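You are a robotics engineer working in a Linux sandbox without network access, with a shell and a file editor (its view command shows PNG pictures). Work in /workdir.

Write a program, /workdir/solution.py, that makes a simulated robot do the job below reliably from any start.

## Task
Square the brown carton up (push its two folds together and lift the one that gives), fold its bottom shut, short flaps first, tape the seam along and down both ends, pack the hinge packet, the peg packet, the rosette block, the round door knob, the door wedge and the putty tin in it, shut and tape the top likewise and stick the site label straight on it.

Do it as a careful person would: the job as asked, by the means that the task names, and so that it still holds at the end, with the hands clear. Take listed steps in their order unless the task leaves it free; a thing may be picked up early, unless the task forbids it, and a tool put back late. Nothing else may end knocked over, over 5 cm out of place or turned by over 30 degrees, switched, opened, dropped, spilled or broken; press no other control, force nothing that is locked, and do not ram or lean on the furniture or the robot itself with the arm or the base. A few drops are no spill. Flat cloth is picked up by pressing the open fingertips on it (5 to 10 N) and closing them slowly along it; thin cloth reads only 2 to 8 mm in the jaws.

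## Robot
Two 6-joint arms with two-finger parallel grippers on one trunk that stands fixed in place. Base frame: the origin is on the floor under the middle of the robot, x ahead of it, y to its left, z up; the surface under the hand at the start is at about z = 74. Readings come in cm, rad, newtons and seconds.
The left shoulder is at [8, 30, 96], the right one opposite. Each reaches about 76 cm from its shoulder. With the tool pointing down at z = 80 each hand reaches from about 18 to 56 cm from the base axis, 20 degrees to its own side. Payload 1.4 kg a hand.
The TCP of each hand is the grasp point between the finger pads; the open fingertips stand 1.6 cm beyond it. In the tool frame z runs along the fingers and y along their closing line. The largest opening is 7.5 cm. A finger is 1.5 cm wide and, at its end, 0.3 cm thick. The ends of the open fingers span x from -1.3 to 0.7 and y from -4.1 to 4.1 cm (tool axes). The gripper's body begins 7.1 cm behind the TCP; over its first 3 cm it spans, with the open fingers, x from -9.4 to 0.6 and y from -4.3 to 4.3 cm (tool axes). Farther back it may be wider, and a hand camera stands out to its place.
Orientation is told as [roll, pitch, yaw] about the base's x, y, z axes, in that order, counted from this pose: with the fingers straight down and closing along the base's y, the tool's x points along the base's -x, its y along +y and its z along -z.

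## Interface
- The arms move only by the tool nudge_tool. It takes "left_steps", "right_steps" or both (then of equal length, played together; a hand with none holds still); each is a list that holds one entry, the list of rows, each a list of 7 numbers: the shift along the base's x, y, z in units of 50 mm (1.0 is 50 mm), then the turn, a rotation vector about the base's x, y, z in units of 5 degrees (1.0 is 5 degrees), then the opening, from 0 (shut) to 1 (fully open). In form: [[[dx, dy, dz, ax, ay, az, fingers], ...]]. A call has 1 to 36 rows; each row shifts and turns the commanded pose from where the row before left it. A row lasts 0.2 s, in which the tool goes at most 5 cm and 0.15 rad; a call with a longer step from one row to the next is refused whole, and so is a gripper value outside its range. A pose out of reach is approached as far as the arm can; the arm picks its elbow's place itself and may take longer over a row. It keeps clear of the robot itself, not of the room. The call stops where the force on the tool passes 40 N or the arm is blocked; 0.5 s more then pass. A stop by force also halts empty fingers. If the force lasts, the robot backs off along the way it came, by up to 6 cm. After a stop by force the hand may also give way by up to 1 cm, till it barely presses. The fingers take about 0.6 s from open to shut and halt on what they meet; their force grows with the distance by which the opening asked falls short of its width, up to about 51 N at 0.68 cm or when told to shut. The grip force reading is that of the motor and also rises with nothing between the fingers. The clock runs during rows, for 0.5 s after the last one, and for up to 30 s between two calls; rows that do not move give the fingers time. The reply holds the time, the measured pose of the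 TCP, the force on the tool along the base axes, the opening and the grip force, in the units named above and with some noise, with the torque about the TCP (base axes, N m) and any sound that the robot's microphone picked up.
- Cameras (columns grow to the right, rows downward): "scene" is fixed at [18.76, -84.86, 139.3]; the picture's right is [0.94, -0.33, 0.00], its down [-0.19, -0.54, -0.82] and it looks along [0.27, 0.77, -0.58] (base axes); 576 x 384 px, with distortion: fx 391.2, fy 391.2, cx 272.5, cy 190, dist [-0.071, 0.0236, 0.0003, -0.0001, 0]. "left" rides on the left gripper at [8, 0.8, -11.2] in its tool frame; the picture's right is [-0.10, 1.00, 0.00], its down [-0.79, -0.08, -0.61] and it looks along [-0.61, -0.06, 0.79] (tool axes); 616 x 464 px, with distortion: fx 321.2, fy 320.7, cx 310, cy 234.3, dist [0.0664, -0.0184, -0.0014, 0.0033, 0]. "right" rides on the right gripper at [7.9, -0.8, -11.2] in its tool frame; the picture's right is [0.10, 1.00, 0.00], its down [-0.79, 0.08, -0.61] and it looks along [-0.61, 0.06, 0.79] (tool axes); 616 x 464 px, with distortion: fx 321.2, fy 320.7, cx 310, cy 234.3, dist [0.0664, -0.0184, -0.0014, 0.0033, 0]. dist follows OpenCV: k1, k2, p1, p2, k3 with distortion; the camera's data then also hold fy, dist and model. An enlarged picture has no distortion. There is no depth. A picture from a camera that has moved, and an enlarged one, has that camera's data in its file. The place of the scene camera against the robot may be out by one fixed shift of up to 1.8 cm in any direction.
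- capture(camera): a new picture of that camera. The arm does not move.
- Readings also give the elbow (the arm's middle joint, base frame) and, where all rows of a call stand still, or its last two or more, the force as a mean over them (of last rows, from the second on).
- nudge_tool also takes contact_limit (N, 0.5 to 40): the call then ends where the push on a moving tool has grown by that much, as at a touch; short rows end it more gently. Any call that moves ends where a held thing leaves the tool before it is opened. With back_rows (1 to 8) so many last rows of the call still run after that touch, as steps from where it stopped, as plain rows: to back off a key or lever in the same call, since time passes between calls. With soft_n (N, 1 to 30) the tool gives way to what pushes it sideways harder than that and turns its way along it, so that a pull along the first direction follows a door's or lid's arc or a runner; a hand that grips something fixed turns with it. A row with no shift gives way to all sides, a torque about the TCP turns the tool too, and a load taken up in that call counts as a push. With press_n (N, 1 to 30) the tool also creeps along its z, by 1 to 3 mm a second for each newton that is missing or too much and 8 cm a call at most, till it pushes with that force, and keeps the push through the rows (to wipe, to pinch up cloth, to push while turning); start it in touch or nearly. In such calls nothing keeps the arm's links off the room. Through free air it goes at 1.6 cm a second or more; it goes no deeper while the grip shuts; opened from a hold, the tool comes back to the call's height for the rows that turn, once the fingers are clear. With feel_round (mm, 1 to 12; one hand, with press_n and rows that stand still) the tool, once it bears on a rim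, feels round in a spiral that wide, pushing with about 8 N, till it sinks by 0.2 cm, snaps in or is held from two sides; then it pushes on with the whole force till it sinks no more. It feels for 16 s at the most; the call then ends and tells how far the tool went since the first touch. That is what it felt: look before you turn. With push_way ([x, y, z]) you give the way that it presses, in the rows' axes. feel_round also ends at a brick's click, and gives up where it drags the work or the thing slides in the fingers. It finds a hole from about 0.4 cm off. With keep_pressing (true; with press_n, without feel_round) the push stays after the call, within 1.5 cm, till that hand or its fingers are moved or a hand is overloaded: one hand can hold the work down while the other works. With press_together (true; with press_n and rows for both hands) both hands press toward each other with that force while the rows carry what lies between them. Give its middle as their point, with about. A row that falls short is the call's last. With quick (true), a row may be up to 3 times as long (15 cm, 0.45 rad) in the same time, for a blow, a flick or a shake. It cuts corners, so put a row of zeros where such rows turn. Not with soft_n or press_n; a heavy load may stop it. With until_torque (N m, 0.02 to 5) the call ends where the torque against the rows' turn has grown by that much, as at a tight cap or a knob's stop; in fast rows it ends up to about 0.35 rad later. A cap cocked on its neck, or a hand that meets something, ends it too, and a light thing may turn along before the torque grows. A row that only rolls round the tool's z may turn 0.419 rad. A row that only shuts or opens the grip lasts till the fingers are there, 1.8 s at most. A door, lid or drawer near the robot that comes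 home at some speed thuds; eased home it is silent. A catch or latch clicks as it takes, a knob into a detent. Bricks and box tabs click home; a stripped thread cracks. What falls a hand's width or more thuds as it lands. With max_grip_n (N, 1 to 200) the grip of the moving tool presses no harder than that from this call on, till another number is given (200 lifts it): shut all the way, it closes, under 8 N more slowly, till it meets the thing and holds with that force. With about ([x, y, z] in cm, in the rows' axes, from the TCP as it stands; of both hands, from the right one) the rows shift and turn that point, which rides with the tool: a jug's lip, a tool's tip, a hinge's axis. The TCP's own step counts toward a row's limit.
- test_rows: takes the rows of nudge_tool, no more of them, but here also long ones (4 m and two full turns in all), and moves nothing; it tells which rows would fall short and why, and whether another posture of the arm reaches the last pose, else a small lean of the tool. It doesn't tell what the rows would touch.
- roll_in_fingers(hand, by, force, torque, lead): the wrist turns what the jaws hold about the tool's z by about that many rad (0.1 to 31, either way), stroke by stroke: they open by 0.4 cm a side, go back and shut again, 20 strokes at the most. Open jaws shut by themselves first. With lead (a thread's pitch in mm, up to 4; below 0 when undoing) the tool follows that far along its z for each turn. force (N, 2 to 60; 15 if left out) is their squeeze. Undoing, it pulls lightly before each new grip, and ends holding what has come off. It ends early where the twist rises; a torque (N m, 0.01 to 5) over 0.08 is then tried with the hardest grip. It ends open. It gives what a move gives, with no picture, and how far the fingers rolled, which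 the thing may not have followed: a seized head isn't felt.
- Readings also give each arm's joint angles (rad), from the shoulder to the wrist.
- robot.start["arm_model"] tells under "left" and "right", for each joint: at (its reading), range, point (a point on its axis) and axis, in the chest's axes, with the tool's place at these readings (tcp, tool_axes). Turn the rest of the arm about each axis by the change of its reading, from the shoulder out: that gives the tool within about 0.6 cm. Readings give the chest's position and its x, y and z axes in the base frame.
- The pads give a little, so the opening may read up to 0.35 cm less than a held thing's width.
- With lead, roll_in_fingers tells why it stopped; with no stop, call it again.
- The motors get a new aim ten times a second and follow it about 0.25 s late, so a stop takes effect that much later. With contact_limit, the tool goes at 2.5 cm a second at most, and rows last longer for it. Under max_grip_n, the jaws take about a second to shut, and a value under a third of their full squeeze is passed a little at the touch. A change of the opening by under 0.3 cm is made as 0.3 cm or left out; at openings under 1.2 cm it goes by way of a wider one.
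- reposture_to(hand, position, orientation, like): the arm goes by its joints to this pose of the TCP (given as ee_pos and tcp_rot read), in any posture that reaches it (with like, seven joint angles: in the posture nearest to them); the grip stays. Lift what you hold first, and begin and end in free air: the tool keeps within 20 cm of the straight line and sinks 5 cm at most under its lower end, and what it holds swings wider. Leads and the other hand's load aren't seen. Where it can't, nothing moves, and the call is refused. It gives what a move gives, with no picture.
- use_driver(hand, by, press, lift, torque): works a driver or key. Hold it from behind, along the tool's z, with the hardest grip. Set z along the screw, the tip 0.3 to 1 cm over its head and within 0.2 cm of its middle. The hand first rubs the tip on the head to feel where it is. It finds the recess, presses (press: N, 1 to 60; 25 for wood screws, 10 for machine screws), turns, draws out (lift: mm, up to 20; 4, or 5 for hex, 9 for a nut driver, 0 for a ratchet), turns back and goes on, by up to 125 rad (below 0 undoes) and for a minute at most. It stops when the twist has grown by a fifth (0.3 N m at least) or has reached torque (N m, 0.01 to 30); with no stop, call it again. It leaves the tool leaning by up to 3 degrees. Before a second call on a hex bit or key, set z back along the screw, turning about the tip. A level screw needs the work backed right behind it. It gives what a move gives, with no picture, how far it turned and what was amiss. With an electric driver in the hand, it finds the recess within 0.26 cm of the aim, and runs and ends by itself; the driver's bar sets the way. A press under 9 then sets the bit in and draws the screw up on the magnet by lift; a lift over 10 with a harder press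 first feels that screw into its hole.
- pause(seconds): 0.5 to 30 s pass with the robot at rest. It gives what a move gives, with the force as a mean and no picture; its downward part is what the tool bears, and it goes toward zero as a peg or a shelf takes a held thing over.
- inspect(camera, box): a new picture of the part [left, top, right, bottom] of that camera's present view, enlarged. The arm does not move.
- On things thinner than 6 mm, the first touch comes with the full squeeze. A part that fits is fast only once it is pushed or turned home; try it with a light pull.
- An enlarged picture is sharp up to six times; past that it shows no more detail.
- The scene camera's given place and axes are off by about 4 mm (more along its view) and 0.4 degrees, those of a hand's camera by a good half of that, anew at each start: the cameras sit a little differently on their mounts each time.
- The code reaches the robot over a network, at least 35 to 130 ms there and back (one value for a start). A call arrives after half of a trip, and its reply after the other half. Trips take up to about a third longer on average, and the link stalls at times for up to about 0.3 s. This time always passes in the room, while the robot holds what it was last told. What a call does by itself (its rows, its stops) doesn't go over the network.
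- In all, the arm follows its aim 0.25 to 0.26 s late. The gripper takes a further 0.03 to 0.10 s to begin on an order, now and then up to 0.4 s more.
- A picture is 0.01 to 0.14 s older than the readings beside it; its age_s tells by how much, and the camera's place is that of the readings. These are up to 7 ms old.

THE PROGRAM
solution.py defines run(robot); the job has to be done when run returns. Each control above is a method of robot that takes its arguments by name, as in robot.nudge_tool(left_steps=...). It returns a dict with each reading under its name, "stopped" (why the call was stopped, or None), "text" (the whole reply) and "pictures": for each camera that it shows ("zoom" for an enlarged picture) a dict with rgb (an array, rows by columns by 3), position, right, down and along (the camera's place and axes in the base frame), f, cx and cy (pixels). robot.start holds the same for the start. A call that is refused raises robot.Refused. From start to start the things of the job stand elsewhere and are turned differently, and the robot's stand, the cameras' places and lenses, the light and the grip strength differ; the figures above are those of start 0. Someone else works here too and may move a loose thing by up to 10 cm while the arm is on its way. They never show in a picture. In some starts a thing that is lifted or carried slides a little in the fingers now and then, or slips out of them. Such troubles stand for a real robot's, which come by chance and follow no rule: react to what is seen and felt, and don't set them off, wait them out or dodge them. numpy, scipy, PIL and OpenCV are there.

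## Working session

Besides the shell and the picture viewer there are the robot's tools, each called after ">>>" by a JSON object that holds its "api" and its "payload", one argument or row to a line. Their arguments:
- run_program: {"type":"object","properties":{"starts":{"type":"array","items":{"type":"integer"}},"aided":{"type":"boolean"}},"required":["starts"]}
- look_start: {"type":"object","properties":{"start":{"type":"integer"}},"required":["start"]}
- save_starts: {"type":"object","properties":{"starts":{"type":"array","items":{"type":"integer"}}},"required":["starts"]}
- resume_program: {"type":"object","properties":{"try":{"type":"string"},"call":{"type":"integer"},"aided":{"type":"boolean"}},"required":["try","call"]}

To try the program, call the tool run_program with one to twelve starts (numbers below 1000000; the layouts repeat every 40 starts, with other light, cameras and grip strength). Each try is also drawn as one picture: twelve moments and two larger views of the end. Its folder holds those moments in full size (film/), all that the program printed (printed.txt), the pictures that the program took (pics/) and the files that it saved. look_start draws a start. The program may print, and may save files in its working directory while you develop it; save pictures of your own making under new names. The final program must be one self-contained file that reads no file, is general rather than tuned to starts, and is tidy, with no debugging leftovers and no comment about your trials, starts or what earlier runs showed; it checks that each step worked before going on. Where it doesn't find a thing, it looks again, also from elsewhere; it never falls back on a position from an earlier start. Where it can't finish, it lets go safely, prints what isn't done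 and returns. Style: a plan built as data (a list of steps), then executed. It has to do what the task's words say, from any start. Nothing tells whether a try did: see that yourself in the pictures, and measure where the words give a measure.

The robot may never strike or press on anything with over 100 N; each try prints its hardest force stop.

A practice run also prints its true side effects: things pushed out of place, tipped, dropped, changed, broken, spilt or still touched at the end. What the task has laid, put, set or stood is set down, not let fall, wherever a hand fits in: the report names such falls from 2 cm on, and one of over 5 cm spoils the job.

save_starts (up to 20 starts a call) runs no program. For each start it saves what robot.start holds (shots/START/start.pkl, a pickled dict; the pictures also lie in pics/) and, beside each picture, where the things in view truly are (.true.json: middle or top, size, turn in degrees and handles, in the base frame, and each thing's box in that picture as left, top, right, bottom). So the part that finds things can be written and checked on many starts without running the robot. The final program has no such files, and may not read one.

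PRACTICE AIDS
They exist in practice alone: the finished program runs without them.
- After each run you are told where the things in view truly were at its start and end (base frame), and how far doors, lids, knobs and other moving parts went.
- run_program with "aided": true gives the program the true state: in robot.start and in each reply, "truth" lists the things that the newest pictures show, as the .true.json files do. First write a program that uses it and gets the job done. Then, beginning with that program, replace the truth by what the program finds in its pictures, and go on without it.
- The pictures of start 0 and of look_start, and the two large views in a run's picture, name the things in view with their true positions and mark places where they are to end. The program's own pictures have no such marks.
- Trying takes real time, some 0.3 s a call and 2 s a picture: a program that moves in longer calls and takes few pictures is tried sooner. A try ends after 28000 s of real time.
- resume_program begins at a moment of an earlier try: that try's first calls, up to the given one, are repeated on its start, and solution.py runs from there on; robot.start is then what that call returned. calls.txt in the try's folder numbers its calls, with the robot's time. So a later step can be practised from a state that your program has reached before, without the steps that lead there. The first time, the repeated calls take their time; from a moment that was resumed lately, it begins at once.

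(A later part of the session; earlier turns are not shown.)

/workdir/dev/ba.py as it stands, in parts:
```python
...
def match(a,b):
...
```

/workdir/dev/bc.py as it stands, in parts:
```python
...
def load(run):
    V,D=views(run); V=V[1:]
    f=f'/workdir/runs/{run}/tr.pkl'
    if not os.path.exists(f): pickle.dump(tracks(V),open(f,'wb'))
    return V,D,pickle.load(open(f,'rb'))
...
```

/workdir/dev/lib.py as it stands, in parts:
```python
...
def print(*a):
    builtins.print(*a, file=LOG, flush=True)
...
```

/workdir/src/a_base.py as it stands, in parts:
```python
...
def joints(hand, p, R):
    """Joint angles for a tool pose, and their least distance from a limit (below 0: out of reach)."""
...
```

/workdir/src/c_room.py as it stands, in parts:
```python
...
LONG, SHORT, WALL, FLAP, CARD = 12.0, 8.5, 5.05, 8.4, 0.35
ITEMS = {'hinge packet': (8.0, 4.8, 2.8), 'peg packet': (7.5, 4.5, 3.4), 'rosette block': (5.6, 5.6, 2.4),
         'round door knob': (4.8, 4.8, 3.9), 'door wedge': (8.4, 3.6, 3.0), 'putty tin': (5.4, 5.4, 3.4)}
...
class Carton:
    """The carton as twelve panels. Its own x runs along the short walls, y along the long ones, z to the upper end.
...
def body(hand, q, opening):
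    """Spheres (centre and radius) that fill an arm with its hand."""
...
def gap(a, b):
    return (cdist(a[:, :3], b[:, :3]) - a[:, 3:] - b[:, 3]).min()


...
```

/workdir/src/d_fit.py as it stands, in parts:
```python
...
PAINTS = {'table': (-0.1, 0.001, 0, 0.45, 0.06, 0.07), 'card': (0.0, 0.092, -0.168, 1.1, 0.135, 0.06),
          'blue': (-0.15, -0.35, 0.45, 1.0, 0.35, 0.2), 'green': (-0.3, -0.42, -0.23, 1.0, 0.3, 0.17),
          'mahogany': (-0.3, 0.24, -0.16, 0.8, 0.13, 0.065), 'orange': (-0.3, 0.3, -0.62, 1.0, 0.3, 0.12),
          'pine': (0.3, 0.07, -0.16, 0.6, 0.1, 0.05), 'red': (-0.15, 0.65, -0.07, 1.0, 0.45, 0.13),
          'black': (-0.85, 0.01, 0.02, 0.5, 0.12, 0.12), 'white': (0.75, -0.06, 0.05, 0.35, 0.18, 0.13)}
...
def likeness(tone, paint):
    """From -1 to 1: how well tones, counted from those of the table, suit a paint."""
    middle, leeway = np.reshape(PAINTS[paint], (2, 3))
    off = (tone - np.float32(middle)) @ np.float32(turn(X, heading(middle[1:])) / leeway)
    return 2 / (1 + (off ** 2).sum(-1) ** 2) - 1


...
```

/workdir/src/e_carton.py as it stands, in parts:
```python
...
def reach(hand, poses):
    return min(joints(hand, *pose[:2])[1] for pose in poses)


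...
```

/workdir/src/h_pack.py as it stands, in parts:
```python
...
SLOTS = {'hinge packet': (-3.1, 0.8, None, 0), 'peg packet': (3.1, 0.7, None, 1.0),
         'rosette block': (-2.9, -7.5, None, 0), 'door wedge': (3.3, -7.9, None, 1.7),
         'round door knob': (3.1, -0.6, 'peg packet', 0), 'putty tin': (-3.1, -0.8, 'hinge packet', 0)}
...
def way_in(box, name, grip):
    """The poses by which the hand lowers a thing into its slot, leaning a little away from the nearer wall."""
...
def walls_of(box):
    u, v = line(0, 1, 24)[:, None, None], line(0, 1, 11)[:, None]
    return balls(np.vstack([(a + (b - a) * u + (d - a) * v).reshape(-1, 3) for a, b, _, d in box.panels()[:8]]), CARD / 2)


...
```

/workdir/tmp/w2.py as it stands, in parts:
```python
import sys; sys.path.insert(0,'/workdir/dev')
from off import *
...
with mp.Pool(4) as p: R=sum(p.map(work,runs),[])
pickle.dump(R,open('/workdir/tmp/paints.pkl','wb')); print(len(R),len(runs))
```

```bash
cd /workdir && cat > tmp/w4.py <<'E'
import re,glob,numpy as np,collections,sys
np.set_printoptions(precision=2,suppress=True,linewidth=170)
D=collections.defaultdict(list)
for f in sorted(glob.glob('/workdir/runs/*/log.txt')):
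    if int(f.split('/')[-2][:3])<int(sys.argv[1]): continue
    for l in open(f):
        m=re.match(r' +seen (.*?) ?(\[|xy=).* m=(-?[\d.]+)\[ *([-\d.]+) +([-\d.]+) +([\d.]+) *\] \| err \[ *([-\d.]+) +([-\d.]+) *\]',l)
        if m: D[m[1] or 'carton'].append([float(x) for x in m.groups()[2:]])
for k,v in D.items():
    v=np.array(v); g=np.hypot(v[:,4],v[:,5])<1.3
    print(k,g.sum(),'merit',np.percentile(v[g,0],[0,5,25,50]),'edges',np.percentile(v[g,1],[0,5,50]),'paint',np.percentile(v[g,2],[0,5,50]),'BAD',v[~g][:,:3][np.argsort(-v[~g,0])][:4].round(2).tolist())
E
python3 tmp/w4.py 84
```

```text
carton 671 merit [-0.07  0.03  0.13  0.22] edges [0.16 0.26 0.46] paint [0.39 0.56 0.82] BAD [[0.23, 0.42, 0.89], [0.12, 0.32, 0.92], [0.1, 0.31, 0.84], [0.01, 0.24, 0.59]]
gun 255 merit [-0.12 -0.05  0.12  0.18] edges [0.12 0.18 0.42] paint [0.59 0.67 0.78] BAD [[0.18, 0.65, 0.73], [0.17, 0.37, 0.79], [0.1, 0.44, 0.64], [0.07, 0.39, 0.59]]
feeder 21 merit [-0.06 -0.01 -0.01  0.11] edges [0.16 0.2  0.32] paint [0.72 0.76 0.86] BAD [[-0.01, 0.23, 0.5], [-0.06, 0.22, 0.4], [-0.06, 0.22, 0.4], [-0.07, 0.23, 0.38]]
door wedge 30 merit [-0.09 -0.08 -0.01  0.08] edges [0.52 0.55 0.66] paint [0.29 0.29 0.56] BAD [[0.19, 0.39, 0.81], [0.04, 0.26, 0.77], [-0.0, 0.48, 0.46], [-0.08, 0.15, 0.76]]
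hinge packet 23 merit [0.2  0.2  0.25 0.28] edges [0.46 0.57 0.83] paint [0.79 0.79 0.87] BAD []
round door knob 25 merit [-0.03 -0.03  0.14  0.18] edges [0.21 0.21 0.69] paint [0.61 0.61 0.73] BAD [[0.02, 0.23, 0.85], [-0.18, 0.11, 0.22], [-0.19, 0.07, 0.55]]
rosette block 20 merit [-0.02 -0.01  0.08  0.17] edges [0.43 0.43 0.56] paint [0.42 0.43 0.73] BAD [[0.16, 0.56, 0.72], [0.07, 0.65, 0.54]]
peg packet 25 merit [0.2  0.21 0.24 0.25] edges [0.41 0.51 0.65] paint [0.75 0.8  0.85] BAD []
putty tin 22 merit [-0.07 -0.05  0.02  0.08] edges [0.34 0.41 0.58] paint [0.35 0.4  0.56] BAD [[0.02, 0.36, 0.51], [-0.02, 0.27, 0.46], [-0.15, 0.35, 0.24]]
```

```bash
cd /workdir && cat > tmp/w3.py <<'E'
import sys; sys.path.insert(0,'/workdir/dev')
from off import *
R=pickle.load(open('/workdir/tmp/paints.pkl','rb'))
rng=np.random.default_rng(0); table=rng.normal(size=(2000,3))*[.25,.03,.03]+[-.1,0,0]; card=rng.normal(size=(2000,3))*[.35,.025,.03]+[0,.092,-.168]
def rep():
  for key in sorted({(r[1],r[2]) for r in R}):
    rs=[r for r in R if (r[1],r[2])==key]; s=lambda t:(1+likeness(t,key[1]).mean())/2
    sc=np.array([s(r[5]) for r in rs]); o={k:round(float(np.median([s(r[5]) for r in R if r[1]==k])),2) for k in ITEMS if k!=key[0]}
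    print(key,np.percentile(sc,[1,5,25,50]),'table %.2f card %.2f'%(s(table),s(card)),max(o.items(),key=lambda x:x[1]))
rep()
PAINTS.update(pine=(0.35,0.09,-0.21,0.75,0.135,0.06),mahogany=(-0.15,0.28,-0.18,0.9,0.17,0.075),red=(-0.2,0.7,-0.1,1.0,0.55,0.17),black=(-0.75,0.01,0.02,0.5,0.14,0.14),
  blue=(-0.05,-0.38,0.47,1.0,0.42,0.22),green=(-0.2,-0.45,-0.27,1.0,0.36,0.18),orange=(-0.2,0.27,-0.56,1.0,0.36,0.13))
print(); rep()
E
python3 tmp/w3.py
```

```text
('door wedge', 'pine') [0.21 0.28 0.55 0.67] table 0.07 card 0.58 ('round door knob', 0.02)
('gun', 'blue') [0.41 0.53 0.71 0.77] table 0.12 card 0.04 ('hinge packet', 0.81)
('gun', 'orange') [0.16 0.35 0.61 0.7 ] table 0.03 card 0.10 ('door wedge', 0.1)
('hinge packet', 'blue') [0.58 0.62 0.74 0.81] table 0.12 card 0.04 ('round door knob', 0.13)
('peg packet', 'green') [0.47 0.57 0.7  0.77] table 0.13 card 0.06 ('round door knob', 0.09)
('putty tin', 'red') [0.18 0.3  0.46 0.56] table 0.17 card 0.10 ('rosette block', 0.18)
('rosette block', 'mahogany') [0.2  0.41 0.62 0.72] table 0.04 card 0.12 ('round door knob', 0.04)
('round door knob', 'black') [0.26 0.33 0.49 0.59] table 0.24 card 0.04 ('rosette block', 0.02)

('door wedge', 'pine') [0.42 0.55 0.77 0.87] table 0.08 card 0.65 ('round door knob', 0.04)
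('gun', 'blue') [0.48 0.59 0.83 0.87] table 0.18 card 0.07 ('hinge packet', 0.85)
('gun', 'orange') [0.33 0.48 0.66 0.76] table 0.10 card 0.28 ('door wedge', 0.25)
('hinge packet', 'blue') [0.63 0.66 0.78 0.85] table 0.18 card 0.07 ('round door knob', 0.17)
('peg packet', 'green') [0.55 0.63 0.77 0.82] table 0.17 card 0.08 ('round door knob', 0.12)
('putty tin', 'red') [0.29 0.46 0.6  0.72] table 0.25 card 0.19 ('rosette block', 0.33)
('rosette block', 'mahogany') [0.25 0.51 0.77 0.87] table 0.06 card 0.15 ('door wedge', 0.07)
('round door knob', 'black') [0.34 0.45 0.6  0.68] table 0.34 card 0.06 ('rosette block', 0.03)
```

```bash
cd /workdir/runs && sed -n '/^== 27/,$p' 100_start3/log.txt | grep -v "^\[low\|^\[down\|<above\|<in> t=[0-9]* xy" | cut -c1-200; echo; sed -n '/^== 51/,$p' 100_start1/log.txt | cut -c1-200; cat ../src/i_label.py
```

```text
== 27 stand_up t=519.0 call=250 cpu=2
put in hinge packet (180, 10, -2.6)
   seen hinge packet [34.6 33.5] 132 m=0.30[ 0.88  0.9  25.25] | err [0.5 0.3] -0
   <shut> t=531 hinge  err [-0.4 -0.2] dz 0.0 yaw 1 tilt 0 op 4.77
   seen xy=[40.8  2.1] yaw=1 skew=1 up=[ 8 -6  0  2] m=0.01[  0.24   0.59 124.02] | err [0.9 1.6] 1 sk -1 fl [ 8 -6 -1  1] lo [90 90 90 90]
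   seen xy=[39.9  0.4] yaw=-0 skew=1 up=[10 -6  3  0] m=0.10[  0.33   0.55 131.86] | err [-0.1 -0.1] -1 sk -1 fl [10 -6  2 -2] lo [90 90 90 90]
   seen xy=[40.   0.6] yaw=-0 skew=1 up=[11  3  2 -1] m=0.13[  0.38   0.57 130.79] | err [0.1 0.1] -1 sk -1 fl [11  3  1 -2] lo [90 90 90 90]
   <down> t=550 hinge  err [-0.1 -0.3] dz 0.0 yaw 1 tilt 5 op 4.77
   <in> t=555 hinge  err [-0.2 -0.3] dz -0.3 yaw 1 tilt 3 op 5.67
== 28 pack_one t=555.1 call=276 cpu=5
put in rosette block (270, 45, 0.0)
   seen rosette block [63.1  7.2] 9 m=0.18[ 0.66  0.74 13.59] | err [0.2 0.8] -1
FAILED in 29 pack_one t=560 call=277 Trouble('the rosette block cannot be taken as it lies now')  | require:33 < plan:1928 < approach:1192 < take:1931 < put_in:1993 < pack_one:2055
[fail] t=560 l p=[62.2  7.2 82.9] dp=[0.3 0.4 0.7] dR=[ 1. -1.  1.] P=[-0.8 -0.5  1. ] op=7.47 q=[ 15  73  30  51  53 -52] lag=[ 0  3 -5  2 -2  1]
[fail] t=560 r p=[ 25.6 -19.8 103.6] dp=[0.5 0.1 0.6] dR=[ 0. -4. -0.] P=[ 0.2  1.1 -0.8] op=7.47 q=[ 21 -30 117  62  74 -30] lag=[ 1  0  0 -1  1  1]
   seen xy=[39.9  0.6] yaw=-0 skew=1 up=[9 4 2 4] m=0.26[  0.48   0.76 186.8 ] | err [-0.1  0.1] -1 sk -1 fl [9 4 1 3] lo [90 92 90 90]
== -1 recover t=572.8 call=284 cpu=2
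set by door wedge (180, 20, -1.3) 0 [49.5  50.29 75.5 ] -125
   seen door wedge [50.1 48.3] -170 m=0.21[ 0.7   0.77 18.62] | err [0.4 0.2] 0
   <shut> t=586 door   err [-0.4 -0.2] dz 0.0 yaw 0 tilt 0 op 3.51
   <down> t=594 door   err [-0.2  0.1] dz 0.6 yaw 0 tilt 1 op 3.51
put in door wedge (180, 45, 0.0)
   seen door wedge [49.6 50. ] -125 m=0.24[ 0.66  0.83 17.09] | err [ 0.3 -0.4] -1
   <shut> t=607 door   err [0.2 0.3] dz 0.0 yaw 2 tilt 0 op 3.48
   seen xy=[39.9  0.3] yaw=1 skew=1 up=[10  6  2  2] m=0.06[  0.28   0.72 108.87] | err [-0.  -0.2] 1 sk -1 fl [10  6  1  1] lo [90 92 90 90]
   <down> t=625 door   err [0.5 0. ] dz 0.0 yaw 3 tilt 12 op 3.48
   <in> t=630 door   err [0.7 0. ] dz 0.0 yaw 2 tilt 0 op 4.47
== 29 pack_one t=630.4 call=319 cpu=4
put in peg packet (0, 5, -1.9500000000000002)
   seen peg packet [35.4 46.6] -88 m=0.29[ 0.85  0.89 24.14] | err [0.6 0.2] -0
   <shut> t=644 peg p  err [-0.2 -0.3] dz 0.0 yaw 0 tilt 1 op 4.08
   seen xy=[40.2 -0.1] yaw=0 skew=1 up=[8 7 5 6] m=0.05[  0.29   0.53 136.1 ] | err [ 0.1 -0.1] -0 sk -1 fl [8 7 4 4] lo [90 90 90 90]
   <down> t=658 peg p  err [-0.  -0.2] dz 0.0 yaw 0 tilt 10 op 4.08
   <in> t=663 peg p  err [ 0.1 -0.2] dz -0.3 yaw 0 tilt 3 op 5.4
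== 30 pack_one t=662.7 call=335 cpu=2
set by rosette block (270, 45, 0.0) 15 [54.  30.  75.2] -270
   seen rosette block [63.1  6.6] 9 m=0.09[ 0.55  0.61 25.26] | err [0.2 0.2] -0
   <shut> t=674 roset  err [ 0.2 -0.7] dz 0.0 yaw 14 tilt 1 op 5.49
   <down> t=683 roset  err [ 0.5 -0.2] dz 0.5 yaw 0 tilt 2 op 5.49
put in rosette block (0, 45, 0.0)
   seen rosette block [54.5 28.2] 88 m=0.07[ 0.65  0.54 13.53] | err [-0.  -1.5] -3
   seen rosette block [54.8 29. ] 90 m=0.02[ 0.56  0.48 20.26] | err [ 0.3 -0.6] -1
   <shut> t=698 roset  err [-0.1  0.5] dz 0.0 yaw 1 tilt 0 op 5.52
   seen xy=[40.1 -0.2] yaw=1 skew=1 up=[7 6 2 2] m=0.08[  0.3    0.69 106.35] | err [ 0.1 -0.3] 0 sk -1 fl [7 6 0 1] lo [90 90 90 90]
   <down> t=719 roset  err [-0.2 -0.8] dz 0.1 yaw 1 tilt 3 op 5.52
   <in> t=724 roset  err [-0.3 -0.8] dz 0.0 yaw 1 tilt 0 op 6.51
== 31 pack_one t=723.7 call=372 cpu=4
put in round door knob (0, 5, 0.0)
   seen round door knob [46.9 40.4] 0 m=0.21[ 0.69  0.78 25.19] | err [0.3 0.1] 0
   <shut> t=737 round  err [-0.1 -0. ] dz 0.0 yaw 0 tilt 0 op 4.65
   seen xy=[40.  -0.2] yaw=-1 skew=1 up=[8 2 4 4] m=0.15[  0.38   0.61 134.86] | err [ 0.  -0.3] -1 sk -1 fl [8 2 3 3] lo [90 90 90 90]
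   <down> t=751 round  err [-0.1  0.2] dz -0.3 yaw 0 tilt 10 op 4.65
   <in> t=756 round  err [0.1 0.1] dz -0.3 yaw 0 tilt 3 op 5.76
== 32 pack_one t=756.3 call=389 cpu=2
set by putty tin (0, 25, 0.0) 0 [52.36 42.42 75.7 ] 15
   seen putty tin [61.9 43.1] 0 m=0.12[ 0.56  0.65 16.19] | err [ 0.2 -0.1] 0
   <shut> t=769 putty  err [-0.2 -0.1] dz 0.0 yaw 0 tilt 0 op 5.25
   <down> t=777 putty  err [0.5 0.3] dz 1.6 yaw 0 tilt 2 op 5.25
put in putty tin (0, 5, 0.0)
   seen putty tin [53.3 42.8] 15 m=0.10[ 0.67  0.6  19.12] | err [0.1 0.1] 0
   <shut> t=789 putty  err [-0.1  0. ] dz 0.0 yaw 0 tilt 0 op 5.28
   seen xy=[40.2 -0. ] yaw=0 skew=1 up=[9 4 4 6] m=0.12[  0.4    0.55 131.66] | err [ 0.2 -0.1] 0 sk -1 fl [9 4 3 5] lo [90 90 90 90]
   <down> t=803 putty  err [-0.1 -0.7] dz -0.3 yaw 0 tilt 4 op 5.28
   <in> t=808 putty  err [-0.2 -0.8] dz -0.4 yaw 0 tilt 3 op 6.27
== 33 pack_one t=807.6 call=423 cpu=2
   <over> t=846 xy=[40.   0.1] yaw=0 skew=2 up=[150 113   4   6] lo=[90 90 90 90] op 7.47 7.47
   seen xy=[40.1  0.6] yaw=1 skew=1 up=[102  72   3   6] m=0.14[  0.35   0.77 185.13] | err [0.1 0.5] 0 sk -1 fl [10  4  2  5] lo [90 90 90 90]
== 34 fold_short_flaps t=851.7 call=428 cpu=2
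   <pinch> t=860 xy=[39.9 -0. ] yaw=1 skew=2 up=[91 68 -1  2] lo=[90 90 90 90] op 0.27 0.27
   <48> t=863 xy=[44.  -6.5] yaw=-23 skew=2 up=[91 68  3 10] lo=[90 90 90 90] op 1.35 1.56
   <near> t=864 xy=[44.7 -6.7] yaw=-26 skew=1 up=[91 68  3 10] lo=[90 90 90 90] op 1.74 1.62
   <trap> t=865 xy=[44.7 -6.7] yaw=-26 skew=1 up=[91 68  3 10] lo=[90 90 90 90] op 1.77 2.01
   !! t=868 stopped in row 7 (right hand): the arm was blocked; the commanded pose is now the measured one || stopped in row 7 (right hand): the arm was blocked; the commanded pose is now the measured
   !! t=870 stopped in row 4 (right hand): the arm was blocked; the commanded pose is now the measured one || stopped in row 4 (right hand): the arm was blocked; the commanded pose is now the measured
   !! t=872 stopped in row 4 (right hand): the arm was blocked; the commanded pose is now the measured one || stopped in row 4 (right hand): the arm was blocked; the commanded pose is now the measured
FAILED in 35 fold_long_flaps t=872 call=440 Trouble('a move was stopped')  | send:289 < send:2386 < move:322 < fold_long_flaps:1491
[fail] t=872 l p=[41.6  8.1 90.6] dp=[0. 0. 0.] dR=[0. 0. 0.] P=[0. 0. 0.] op=1.35 q=[  9  42  92  53   5 -68] lag=[0 0 0 0 0 0]
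[fail] t=872 r p=[ 46.9 -16.9  90.9] dp=[0. 0. 0.] dR=[0. 0. 0.] P=[0. 0. 0.] op=1.65 q=[  5  23 151 -71  42 -80] lag=[0 0 0 0 0 0]
   seen xy=[44.2 -6.2] yaw=-24 skew=0 up=[90 90 51 50] m=0.07[  0.28   0.77 234.77] | err [-0.2 -0.1] 1 sk -2 fl [-1 22 51 49] lo [90 90 90 90]
== -1 recover t=887.2 call=447 cpu=1
FAILED in 35 fold_long_flaps t=887 call=447 Trouble('the left hand cannot reach [51.  9. 97.]')  | require:33 < solve:340 < solve:2395 < move:314 < travel:826 < fold_long_flaps:1479
[fail] t=887 l p=[ 26.   15.1 103. ] dp=[-0.1  0.2 -0.1] dR=[-0.  1.  2.] P=[-0.8 -1.4  3.8] op=7.47 q=[ 32 -22 114  59  79 -18] lag=[ 1 -1 -1 -1 -1  0]
[fail] t=887 r p=[ 25.4 -24.8 102.4] dp=[-0.7  0.1 -0.7] dR=[1. 0. 1.] P=[-4.9 -3.2 14.7] op=7.47 q=[  3 -28 117  71  64 -49] lag=[ 1  0 -3  1  1  1]
   seen xy=[44.2 -6.1] yaw=-24 skew=0 up=[90 90 49 53] m=0.05[  0.26   0.79 228.5 ] | err [-0.2 -0. ] 1 sk -2 fl [-1 22 48 52] lo [90 90 90 90]
== -1 recover t=901.2 call=455 cpu=1
FAILED in 35 fold_long_flaps t=901 call=455 Trouble('the left hand cannot reach [44.  9. 91.]')  | require:33 < solve:340 < solve:2395 < move:314 < travel:826 < fold_long_flaps:1479
[fail] t=901 l p=[ 30.2  13.8 102.5] dp=[-0.   0.1 -0.6] dR=[0. 1. 1.] P=[ 0.3 -2.   1.1] op=7.47 q=[ 29 -12 107  57  77 -21] lag=[ 1  0 -1 -1 -1 -2]
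[fail] t=901 r p=[ 29.6 -26.1 102.4] dp=[-0.6  0.  -0.7] dR=[0. 1. 1.] P=[-4.5 -3.3 14.5] op=7.47 q=[ -1 -18 111  69  63 -53] lag=[ 1  0 -3  1  0  1]
GAVE UP fold the top shut and tape its seam Trouble('the left hand cannot reach [44.  9. 91.]')

== 51 check_strip t=1051.0 call=479 cpu=1
   seen feeder [ 53.7 -48.2] -20 m=0.08[ 0.29  0.82 49.01] | err [ 0.1 -0.2] 0
   <before> t=1064 tips [ 46.7 -45.9  82.2] op 2.93 [ 52.6 -47.7  81.5] yaw -19.87 tilt 0 [81.4, 81.6] [7.6, 11.4, 0.0] 
   <under> t=1067 tips [ 49.9 -46.9  83.7] op 2.93 [ 52.6 -47.7  81.5] yaw -19.87 tilt 0 [81.4, 81.6] [7.6, 11.4, 0.0] 
   <pinched> t=1069 tips [ 48.8 -46.5  81.9] op 0.0 [ 52.6 -47.7  81.5] yaw -19.87 tilt 0 [81.4, 81.6] [7.6, 11.4, 0.0] 
   <off> t=1074 tips [ 52.6 -47.6  96.4] op 0.0 [ 52.6 -47.7  81.5] yaw -19.87 tilt 0 [81.4, 81.6] [7.6, 11.4, 0.0] 
== 52 take_label t=1074.2 call=499 cpu=1
   seen xy=[46.3 -4.7] yaw=-2 skew=0 up=[90 90 90 90] m=0.22[ 0.56  0.69 66.61] | err [0.1 0.2] 0 sk -1 fl [-1  0  0  0] lo [90 90 90 90]
   label -0.03 [ 0.21  0.66 29.  ] [-5.9  4.3 -2.9] 35.54 -5.36 | box 0.14 [  0.56   0.55 105.63] [-0.12  0.09  0.  ] 0.48
   label -0.11 [ 0.14  0.59 49.36] [-8.6  3.7 -2.5] 18.29 0.91 | box 0.13 [  0.58   0.54 224.16] [-0.15  0.14  0.  ] 0.47
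   label -0.13 [ 0.12  0.56 76.72] [-9.6  2.9 -2.4] 10.84 3.75 | box 0.13 [  0.58   0.54 313.07] [-0.1   0.13  0.  ] 0.62
FAILED in 53 lay_label t=1092 call=513 Trouble('the label is not where it should be')  | sight_label:2141 < lay_label:2171
[fail] t=1092 l p=[ 35.4  11.  109.5] dp=[0.1 0.1 0.1] dR=[ 0. -0.  1.] P=[ 0.8 -0.9 -0.6] op=7.49 q=[ 29   6  73  75  75 -28] lag=[ 0 -1  2 -2 -1 -1]
[fail] t=1092 r p=[42.2 -6.5 95.6] dp=[-0.1  0.1 -0. ] dR=[0. 0. 0.] P=[ 0.5 -0.3  1.1] op=0.0 q=[14 29 92 39 38 26] lag=[ 0 -2  1  0 -1  1]
   seen xy=[46.2 -4.8] yaw=-2 skew=0 up=[90 90 90 90] m=0.21[  0.47   0.69 132.35] | err [0.  0.1] 0 sk -1 fl [-1 -4  0  0] lo [90 90 90 90]
== -1 recover t=1106.8 call=521 cpu=1
   seen xy=[46.2 -4.8] yaw=-2 skew=0 up=[90 90 90 90] m=0.21[ 0.55  0.68 71.57] | err [0.  0.1] 0 sk -1 fl [-1 -4  0  0] lo [90 90 90 90]
   label -0.24 [ 0.4   0.07 28.11] [ 1.6 -0.7  0.7] -28.21 -12.5 | box 0.1 [ 0.5   0.5  71.64] [-0.12 -0.14  0.  ] -1.18
   label -0.13 [ 0.12  0.58 50.89] [-8.6  4.1 -2.7] 21.54 -0.18 | box 0.13 [  0.46   0.55 218.78] [-0.05  0.12  0.  ] 0.19
   label -0.26 [ 0.02  0.4  93.06] [-6.1  3.7 -2.3] 12.67 2.47 | box 0.09 [  0.32   0.67 246.22] [4.36 0.39 0.  ] 1.13
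FAILED in 53 lay_label t=1122 call=534 Trouble('the label is not where it should be')  | sight_label:2141 < lay_label:2171
[fail] t=1122 l p=[ 38.1   5.8 108.5] dp=[ 0.1 -0.3 -0.2] dR=[-1. -0. -1.] P=[0.2 0.3 1. ] op=7.49 q=[ 35  26  47  86  80 -26] lag=[ 0  1 -2  1  2  2]
[fail] t=1122 r p=[42.5 -6.7 95.8] dp=[ 0.2 -0.   0.3] dR=[ 0. -1.  0.] P=[-0.6 -0.8  0.8] op=0.0 q=[13 28 91 39 38 25] lag=[ 0  0  0  1 -1 -1]
   seen xy=[46.2 -4.8] yaw=-2 skew=0 up=[90 90 90 90] m=0.21[  0.46   0.69 132.68] | err [0.  0.1] 0 sk -1 fl [-1 -4  0  0] lo [90 90 90 90]
== -1 recover t=1136.9 call=542 cpu=1
   seen xy=[46.2 -4.8] yaw=-2 skew=0 up=[90 90 90 90] m=0.21[ 0.55  0.68 70.16] | err [0.  0.1] 0 sk -1 fl [-1 -4  0  0] lo [90 90 90 90]
   label -0.26 [ 0.03  0.25 29.65] [-3.9  0.5 -0.2] 2.92 -4.74 | box 0.07 [ 0.66  0.42 69.37] [-0.11  0.77  0.  ] 0.49
   label -0.14 [ 0.1   0.61 52.73] [-8.6  3.7 -2.8] 20.68 9.67 | box 0.13 [  0.58   0.54 221.83] [-0.11  0.28  0.  ] 0.83
   label -0.2 [ 0.06  0.55 78.91] [-9.   3.2 -2.3] 10.65 -3.66 | box 0.13 [  0.57   0.54 304.64] [-0.07  0.25  0.  ] 0.92
FAILED in 53 lay_label t=1151 call=553 Trouble('the label is not where it should be')  | sight_label:2141 < lay_label:2171
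[fail] t=1151 l p=[ 35.5  10.9 109.5] dp=[ 0.2  0.1 -0. ] dR=[ 0. -0.  1.] P=[ 0.5 -0.8 -0.2] op=7.49 q=[ 29   6  73  74  75 -28] lag=[ 0 -1  1 -2 -1 -1]
[fail] t=1151 r p=[42.1 -6.7 95.5] dp=[-0.1  0.  -0.1] dR=[0. 0. 0.] P=[-0.4 -1.3  1.3] op=0.0 q=[13 28 92 39 38 26] lag=[ 0  0  1  0 -1  0]
GAVE UP stick the label on Trouble('the label is not where it should be')


# ---------------------------------------------------------------- the label

class Label:
    """The label, running from one end along a heading; it slopes down by an angle, and by its curl more at the far end."""

    def __init__(self, end, yaw, slope=0.0, curl=0.0):
        self.end, self.yaw, self.slope, self.curl = end, yaw, slope, curl
        angles = slope + curl * vec(0, 0.55, 0.85, 1)[:, None]
        self.spine = end + np.cumsum([NONE, *(2.85 * (cos(angles) * (turn(Z, yaw) @ X) - sin(angles) * Z))], 0)
        self.centre = self.spine[2]

    def varied(self, change):
        end = self.end + vec(*change[:2], 0) + change[4] / 10 * unit(self.spine[1] - self.end)
        return Label(end, self.yaw + change[2], self.slope + change[3], self.curl)

    def shape(self):
        left, right = (self.spine + side * turn(Z, self.yaw) @ Y for side in (3.8, -3.8))
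        rim = np.vstack([left, right[::-1]])
        return np.stack([left[:-1], left[1:], right[1:], right[:-1]], 1), np.stack([rim, np.roll(rim, -1, 0)], 1), np.array(['white'] * 4)


def label_grip(yaw, tilt, aside):
    """Tool axes for holding the end of a label that runs along a heading, with that end bent up by the tilt."""
    F = turn(Z, yaw) @ turn(Y, tilt)
    return frame(F @ vec(cos(aside), sin(aside), 0), F @ Z)


def lower_tip(p, R, opening):
    """The waypoint with the tip of the lower finger at p."""
    return tip(p + opening / 2 * R[:, 1], R), R, opening / 7.5


def held_label(tips, yaw, tilt):
    return Label(tips - 1.8 * turn(Z, yaw) @ turn(Y, tilt) @ X, yaw, tilt, 18)


def take_label(bot):
    """Slips a finger under the end of the label that stands out from the feeder, pinches it and peels the label off."""
    def stages(tilt, aside):
        feeder = bot.things['feeder']
        ahead, R = feeder.axes[:, 0], label_grip(feeder.yaw, tilt, aside)
        end = level(feeder.centre - 6.7 * ahead, TABLE + 7.5)
        below = (1.5 * sin(tilt) + 0.5 * cos(tilt)) * Z
        offsets = -1.5 * ahead - below, 1.5 * cos(tilt) * ahead - below, 1.5 * ahead + 0.2 * Z
        return [lower_tip(end + offset, R, 2.6 / cos(tilt)) for offset in offsets]

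    def merit(grip):
        return min(1.0, *(clearance(bot, 'right', (p, R), 7.5 * opening, blocks_of(bot, 'feeder')) for p, R, opening in stages(*grip)))

    feeder = find(bot, 'feeder', hands=['right'])
    tilt, aside = max([(tilt, aside) for tilt in range(25, 70, 5) for aside in (0, 15)], key=merit)
    way, ahead = stages(tilt, aside), feeder.axes[:, 0]
    p, R, opening = way[-1]
    travel(bot, right=(way[0][0] + 4 * Z, R, opening))
    bot.known['target'] = 'feeder'
    bot.go('right', way[0], step=1.5, settle=2)
    spy_label(bot, 'before')
    bot.go('right', *way[1:], step=0.5, rest=1)
    spy_label(bot, 'under')
    bot.go('right', *[(p - 3.75 * opening * share * R[:, 1], R, opening * (1 - share)) for share in (0.25, 0.5, 0.75, 1)], rest=3)
    spy_label(bot, 'pinched')
    p = bot.right.aim[0]
    bot.go('right', (p + 3.6 * ahead + 7.7 * Z,), (p + 3.6 * ahead + 14 * Z,), step=0.8)
    spy_label(bot, 'off')
    rim = held_label(p + 1.6 * R[:, 2], feeder.yaw, tilt).shape()[1][:, 0]
    bot.right.hold('label', balls((rim - p) @ R, 1.5))
    bot.known['label grip'] = aside


def sight_label(bot, expected, spread):
    """Fits the label and the carton to the same pictures, from the left end; returns both."""
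    views, poses = [], [eyeing(expected.centre, expected.yaw - 180 + aside, slope, distance)
                        for aside in (0, 15, 30) for slope, distance in ((48, 32), (58, 30), (40, 36))]
    for pose in sorted(poses, key=lambda pose: -min(0.02, reach('left', [pose])))[:3]:
        travel(bot, left=(*pose, 1))
        views.append(bot.look('left'))
        label, merit = fit(expected, views, spread)
        box, shown = fit(bot.things['carton'], views, [1, 1, 3], [label])
        note('   label', merit, merit.parts, (label.end - expected.end).round(1), label.yaw - expected.yaw, label.slope - expected.slope, '| box', shown, shown.parts, box.place - bot.things['carton'].place, box.yaw - bot.things['carton'].yaw)
        if merit > 0:
            return label, box if shown > 0 else bot.things['carton']
    raise Trouble('the label is not where it should be')


def over_label(label, distance, opening, up, push=0.0):
    """The waypoint with the left fingertips over a flat label, so far from its right end."""
    along = turn(Z, label.yaw) @ X
    R = end_on(along, 25)
    return tip(label.end + distance * along + up * Z, R), R, opening / 7.5, -push * Z


def dab(bot, label, distances, opening):
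    """Presses the label down spot by spot: fingertips do not slide on it."""
    travel(bot, left=over_label(label, distances[0], opening, 3)[:3])
    bot.go('left', *[over_label(label, distance, opening, up, push) for distance in distances
                     for up, push in ((1.4, 0), (0, 0), (0, 10), (0, 10), (0, 0), (1.4, 0))], step=1.4)


def label_place(box):
    return Label(box.centre + (WALL + CARD) * Z - box.axes @ vec(3.9, 5.7, 0), box.yaw + 90)


def lay_label(bot):
    """Lays the label on the near half of the top, free end first. The left fingers hold it while the right ones
    draw off its glue."""
    require(bot.right.holds, 'the label is lost')
    goal = label_place(find(bot, 'carton', hands=['left']))
    R, label = label_grip(goal.yaw, 35, bot.known['label grip']), held_label(NONE, goal.yaw, 35)
    travel(bot, right=(tip(goal.spine[-1] - label.spine[-1] + 2.8 * Z, R), R, 0))
    bot.go('right', bot.right.aim, settle=2)
    tips = bot.right.tips()
    label, box = sight_label(bot, held_label(tips, goal.yaw, 35), [1, 0.3, 5, 4, 10])
    spy_label(bot, 'hover')
    goal = label_place(box)
    F, along = turn(Z, goal.yaw - label.yaw), box.axes[:, 1]
    R, start = F @ R, goal.spine[-1] + F @ (tips - label.spine[-1])
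    bot.go('right', (tip(start + 1.8 * Z, R), R), settle=2)
    spy_label(bot, 'over')
    foot = level(start, goal.end[2]) + (goal.spine[-1] - start) @ along * along
    angles = line(np.degrees(np.arcsin(unit(start - foot)[2])), 4, 6)
    way = [foot + norm(start - foot) * (sin(angle) * Z - cos(angle) * along) for angle in angles]
    bot.go('right', *[(tip(p, R),) for p in way], step=0.5, rest=1)
    spy_label(bot, 'laid')
    dab(bot, goal, (10.2, 8.5, 6.8, 5), 5.5)
    bot.go('left', over_label(goal, 5, 5.5, 0), over_label(goal, 5, 5.5, 0, 12), step=1)
    bot.right.hold(None)
    bot.known['label'] = goal
    bot.go('right', lower_tip(way[-1], R, 1.4), rest=3)
    bot.go('right', lower_tip(way[-1] - 5 * along, R, 1.4), step=0.5)
    spy_label(bot, 'drawn')
    bot.move([over_label(goal, 5, 5.5, 0), over_label(goal, 5, 5.5, 3)], [lower_tip(way[-1] - 9 * along + 6 * Z, R, 1.4)], step=1.5)


def press_label(bot):
    """Presses the whole label down, then looks whether it lies flat and straight on the top."""
    label, _ = sight_label(bot, bot.known['label'], [1.5, 1.5, 5])
    dab(bot, label, (10.7, 3.5, 2.1, 0.7), 5.5)
    dab(bot, label, line(0.7, 10.7, 7), 1.8)
    spy_label(bot, 'done')
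    label, box = sight_label(bot, label, [1, 1, 4])
    require(abs(wrap(label.yaw - box.yaw - 90)) < 6, 'the label is not straight', Doubt)
    require(box.block().distance(label.shape()[1][:, 0]).max() < 0.3, 'the label is not wholly on the carton', Doubt)
```

```bash
cd /workdir && for n in putty round "peg p" hinge roset door; do echo -n "$n: "; grep -h "<in> t=[0-9]* $n" runs/09[0-9]*/log.txt runs/100*/log.txt | sed 's/.*err \[ *//; s/\].*//' | tr -s ' ' | tr ' ' ',' | sed 's/,$//' | tr '\n' ' '; echo; done; grep -h "<over> t=[0-9]* xy" runs/09[4-9]*/log.txt runs/100*/log.txt | grep "lo=\[90" | sed 's/.*up=//; s/lo=.*//' | tr '\n' ' '
cat > tmp/s1.py <<'E'
import sys; sys.path.insert(0,'/workdir/dev')
from off import *
for bx in (39,45):
  box=Carton((bx,0),0,lower=[90]*4); walls=walls_of(box)
  for name in ('putty tin','round door knob'):
    for y in (-0.8,-0.4,0,0.3):
        a,_,u,s=SLOTS[name]; SLOTS[name]=(a,y,u,s); out=[]
        for lean in (0,5,10,15,20,25):
            way=way_in(box,name,(0,lean,0))[0]
            hands=[body('left',joints('left',*p)[0],ITEMS[name][1]+.9) for p in way]
            out.append((round(20*reach('left',way),1),round(min(gap(h,walls) for h in hands),2),round(hands[-1][36,1]-LONG,1)))
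        print(bx,name[:5],y,*[f'{a}/{b}/{c}' for a,b,c in out])
E
python3 tmp/s1.py; sed -n '/^def fold_short_flaps/,$p' src/e_carton.py
```

```text
putty: -0.7,0.5 -0.6,-0.4 -0.7,-0.8 0.,-0.6 -0.2,-0.2 -0.2,0.9 -0.5,-0.4 -0.2,-0.6 -0.,0.1 -0.2,-0.8 -0.5,-0.1 -0.1,-0.3 
round: 0.1,0.5 -0.3,0.1 -0.1,-0.1 0.2,-1.1 0.,0.3 -0.,-0.7 0.2,0.2 -0.1,-0.8 0.,-0.2 0.1,0.1 0.1,-0.7 0.1,-0.1 
peg p: -0.1,-0.1 -0.1,0.1 -0.2,-0.1 0.1,-0.1 0.5,-0.1 0.2,0.5 -0.1,-0.5 0.2,0.2 0.4,-0.1 0.1,-0.2 0.4,0.7 0.2,0.2 
hinge: -0.5,0.4 -0.2,0.1 0.,-0.4 0.,-0.6 0.3,0.1 -0.1,0.1 -0.2,-0.2 -0.2,-0.5 0.1,0. -0.2,0.2 -0.1,0.4 -0.2,-0.3 -0.3,0. -0.2,0.2 0.1,-0.2 
roset: -0.8,-0.2 -0.4,0.2 -0.4,-1. -0.1,-0.7 -0.2,1.3 -0.1,-1.4 -0.4,-0.4 -0.1,-0.6 0.2,0.3 -0.8,-0.6 -0.4,0.6 -0.3,-0.8 -0.3,-0.2 -0.3,0.1 -0.2,-1. 
door: 0.4,-0.1 0.3,0.3 -0.,0.4 0.5,-0.8 0.2,0.8 0.7,-0.1 0.6,0.7 0.3,0.2 0.9,-0.8 0.2,0.1 0.7,0. 0.5,0.6 0.3,0. 
[151 141   4  -4]  [154 141   3   0]  [151 141   1  -6]  [132 141   2   1]  [150 141   5  -2]  [  3 141   2   1]  [153 141   0   0]  [153 141   0   0]  [154 141   3  -1]  [154 141   2  -3]  [150 113   4   6]  [153 141   4   0]  [153 141   2  -1]  39 putty -0.8 6.8/0.16/-4.8 9.1/0.51/-3.8 11.2/0.63/-2.9 13.3/0.24/-2.0 15.2/-0.54/-1.2 17.0/-1.23/-0.6
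39 putty -0.4 7.0/0.38/-4.4 9.3/0.57/-3.4 11.4/0.6/-2.5 13.4/-0.15/-1.6 15.2/-0.94/-0.8 17.1/-1.63/-0.2
39 putty 0 7.3/0.46/-4.0 9.5/0.52/-3.0 11.5/0.29/-2.1 13.5/-0.55/-1.2 15.3/-1.33/-0.4 17.1/-1.88/0.2
39 putty 0.3 7.4/0.46/-3.7 9.6/0.52/-2.7 11.6/-0.0/-1.8 13.6/-0.84/-0.9 15.4/-1.61/-0.1 17.1/-1.61/0.5
39 round -0.8 6.8/1.07/-4.8 9.1/1.15/-3.8 11.2/1.09/-2.9 13.3/0.23/-2.0 15.2/-0.55/-1.2 17.0/-1.19/-0.6
39 round -0.4 7.0/1.03/-4.4 9.3/1.19/-3.4 11.4/0.69/-2.5 13.4/-0.16/-1.6 15.2/-0.94/-0.8 17.1/-1.54/-0.2
39 round 0 7.3/1.05/-4.0 9.5/1.15/-3.0 11.5/0.3/-2.1 13.5/-0.56/-1.2 15.3/-1.34/-0.4 17.1/-1.69/0.2
39 round 0.3 7.4/1.06/-3.7 9.6/0.94/-2.7 11.6/-0.0/-1.8 13.6/-0.85/-0.9 15.4/-1.62/-0.1 17.1/-1.52/0.5
45 putty -0.8 1.9/0.34/-4.8 5.3/0.51/-3.8 7.9/0.63/-2.9 10.2/0.24/-2.0 12.4/-0.54/-1.2 14.4/-1.23/-0.6
45 putty -0.4 2.6/0.43/-4.4 5.7/0.57/-3.4 8.2/0.6/-2.5 10.4/-0.15/-1.6 12.5/-0.94/-0.8 14.5/-1.63/-0.2
45 putty 0 3.1/0.46/-4.0 6.0/0.52/-3.0 8.4/0.29/-2.1 10.5/-0.55/-1.2 12.6/-1.33/-0.4 14.6/-1.88/0.2
45 putty 0.3 3.5/0.46/-3.7 6.2/0.52/-2.7 8.5/-0.0/-1.8 10.7/-0.84/-0.9 12.7/-1.61/-0.1 14.6/-1.61/0.5
45 round -0.8 1.3/1.07/-4.8 5.9/1.15/-3.8 8.6/1.09/-2.9 10.9/0.23/-2.0 13.0/-0.55/-1.2 14.9/-1.19/-0.6
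45 round -0.4 2.4/1.03/-4.4 6.3/1.19/-3.4 8.8/0.69/-2.5 11.1/-0.16/-1.6 13.1/-0.94/-0.8 15.0/-1.54/-0.2
45 round 0 3.4/1.05/-4.0 6.6/1.15/-3.0 9.1/0.3/-2.1 11.2/-0.56/-1.2 13.2/-1.34/-0.4 15.1/-1.69/0.2
45 round 0.3 3.9/1.06/-3.7 6.8/0.94/-2.7 9.2/-0.0/-1.8 11.4/-0.85/-0.9 13.3/-1.62/-0.1 15.2/-1.52/0.5
def fold_short_flaps(bot, depth, hold):
    """Folds both short flaps at once, far enough past shut that they spring back to lie level."""
    box = bot.things['carton']

    def stage(hand, angle, push=0.0, away=0.0):
        out = box.axes[:, 1] * SIDE[hand]
        R = end_on(out, np.interp(angle, [0, 90, 130, 160], [50, 45, 35, 12]))
        face = out * cos(angle) + Z * sin(angle)
        p = box.centre + out * (LONG + 0.15 + away) + Z * (WALL - 0.2) + 6.2 * (Z * cos(angle) - out * sin(angle))
        return tip(p, R), R, 1, -push * face

    travel(bot, **{h: stage(h, 0, away=3)[:3] for h in HANDS})
    bot.both(lambda h: [stage(h, angle, 5.5 * min(1, angle / 45)) for angle in np.linspace(10, depth, 10)], step=1.5)
    bot.wait(hold)
    spy(bot, 'over')
    bot.both(lambda h: [stage(h, angle) for angle in (130, 110, 90, 70, 45)], step=1.5)
    bot.things['carton'] = box.but(upper=(88, 88, 0, 0))
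    require(min(find(bot, 'carton', 'skew', 'short flaps').upper[:2]) > 60, 'the short flaps have sprung back')
    bot.things['carton'], bot.known['taped'] = bot.things['carton'].but(upper=(90, 90, 0, 0)), False


def fold_long_flaps(bot):
    """Bends both long flaps by their ends. The right fingers come to lie on the near flap, which frees the left hand
    to straddle the seam and hold both flaps shut."""
    box = bot.things['carton']
    goal = box.but(place=taping_place(bot), yaw=0.0, skew=0.0, upper=[90] * 4)
    shift = goal.place + 1.2 * X - box.place

    def stage(hand, angle, opening, push=0.0, share=1.0, back=0.0, up=0.0, roll=None, tilt=0.0):
        F = turn(Z, box.yaw + (goal.yaw - box.yaw) * share)
        out, side = F @ Y * SIDE[hand], -F @ X * SIDE[hand]
        lean, end, radius = {'left': (72, 9.8, 5.6), 'right': (60, 8.5, 6.0)}[hand]
        face = side * cos(angle) + Z * sin(angle)
        R = turn(np.cross(side, Z), angle if roll is None else roll) @ end_on(out, lean + tilt)
        p = box.centre + shift * share + Z * (WALL + 0.15) + side * SHORT + out * (end + back)
        p = p + (radius + up) * (Z * cos(angle) - side * sin(angle)) + CARD / 2 * face
        return tip(p, R), R, opening / 7.5, -push * face

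    def straddle(angle, push=0.0, up=0.0):
        half, R = np.interp(angle, [66, 90], [3.75, 2.7]), turn(Y, np.interp(angle, [62, 80], [-7, 0])) @ end_on(Y, 40)
        p = goal.centre + vec(0, 8.5, WALL + CARD + (SHORT + 0.1 - half) * cos(angle) / sin(angle) + up)
        return tip(p, R), R, half / 3.75, -push * Z

    start = 38 * (max(box.upper[2:]) > 20)
    travel(bot, **{h: stage(h, start, 6, share=0, back=4, up=2 * (not start), roll=max(start, 15 * (h == 'right')))[:3] for h in HANDS})
    bot.both(lambda h: [stage(h, start, 6, share=0)], settle=1)
    pinch(bot, *HANDS)
    bot.things['carton'] = goal.but(upper=(90, 90, 45, 45))
    spy(bot, 'pinch')
    bot.both(lambda h: [stage(h, max(angle, start), 0, push, share) for angle, push, share in
                        ((0, 0, 0.4), (12, 4, 0.5), (24, 6, 0.6), (36, 6, 0.8), (48, 5, 1))], step=1.5)
    spy(bot, '48')
    bot.go('left', stage('left', 58, 0, 7, roll=56), stage('left', 68, 0, 8, roll=58), step=1.5)
    spy(bot, 'near')
    bot.go('right', stage('right', 56, 0, 7), stage('right', 63, 0, 10), step=1.5)
    spy(bot, 'trap')
    bot.move([stage('left', 63, 1.0, roll=56), stage('left', 63, 1.0, back=3, roll=50, tilt=2)], [stage('right', 63, 0, 13)], step=1.2)
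    spy(bot, 'out')
    bot.go('left', stage('left', 35, 3, back=3, up=4, roll=15, tilt=-15), straddle(60, up=4.8), step=3)
    bot.go('left', straddle(60, up=1.2), straddle(62, 6), straddle(66, 15), step=1)
    spy(bot, 'straddle'); note('   height', bot.left.tips() - goal.centre - (WALL + CARD) * Z, bot.right.opening)
    bot.go('right', stage('right', 63, 0.9, 2), stage('right', 63, 0.9, back=4.5), stage('right', 50, 0.9, back=6, up=3, tilt=-8), step=1.5)
    spy(bot, 'right out')
    bot.go('left', straddle(73, 15), straddle(81, 16), straddle(90, 19), step=1)
    bot.things['carton'] = goal
    looks = (watch(bot, 'carton', ['right'], aside) for aside in (0, 25, -25))
    require(any(refit(bot, 'carton', views, ['skew'], least=0.05) for views in looks), 'the long flaps are not shut')
```

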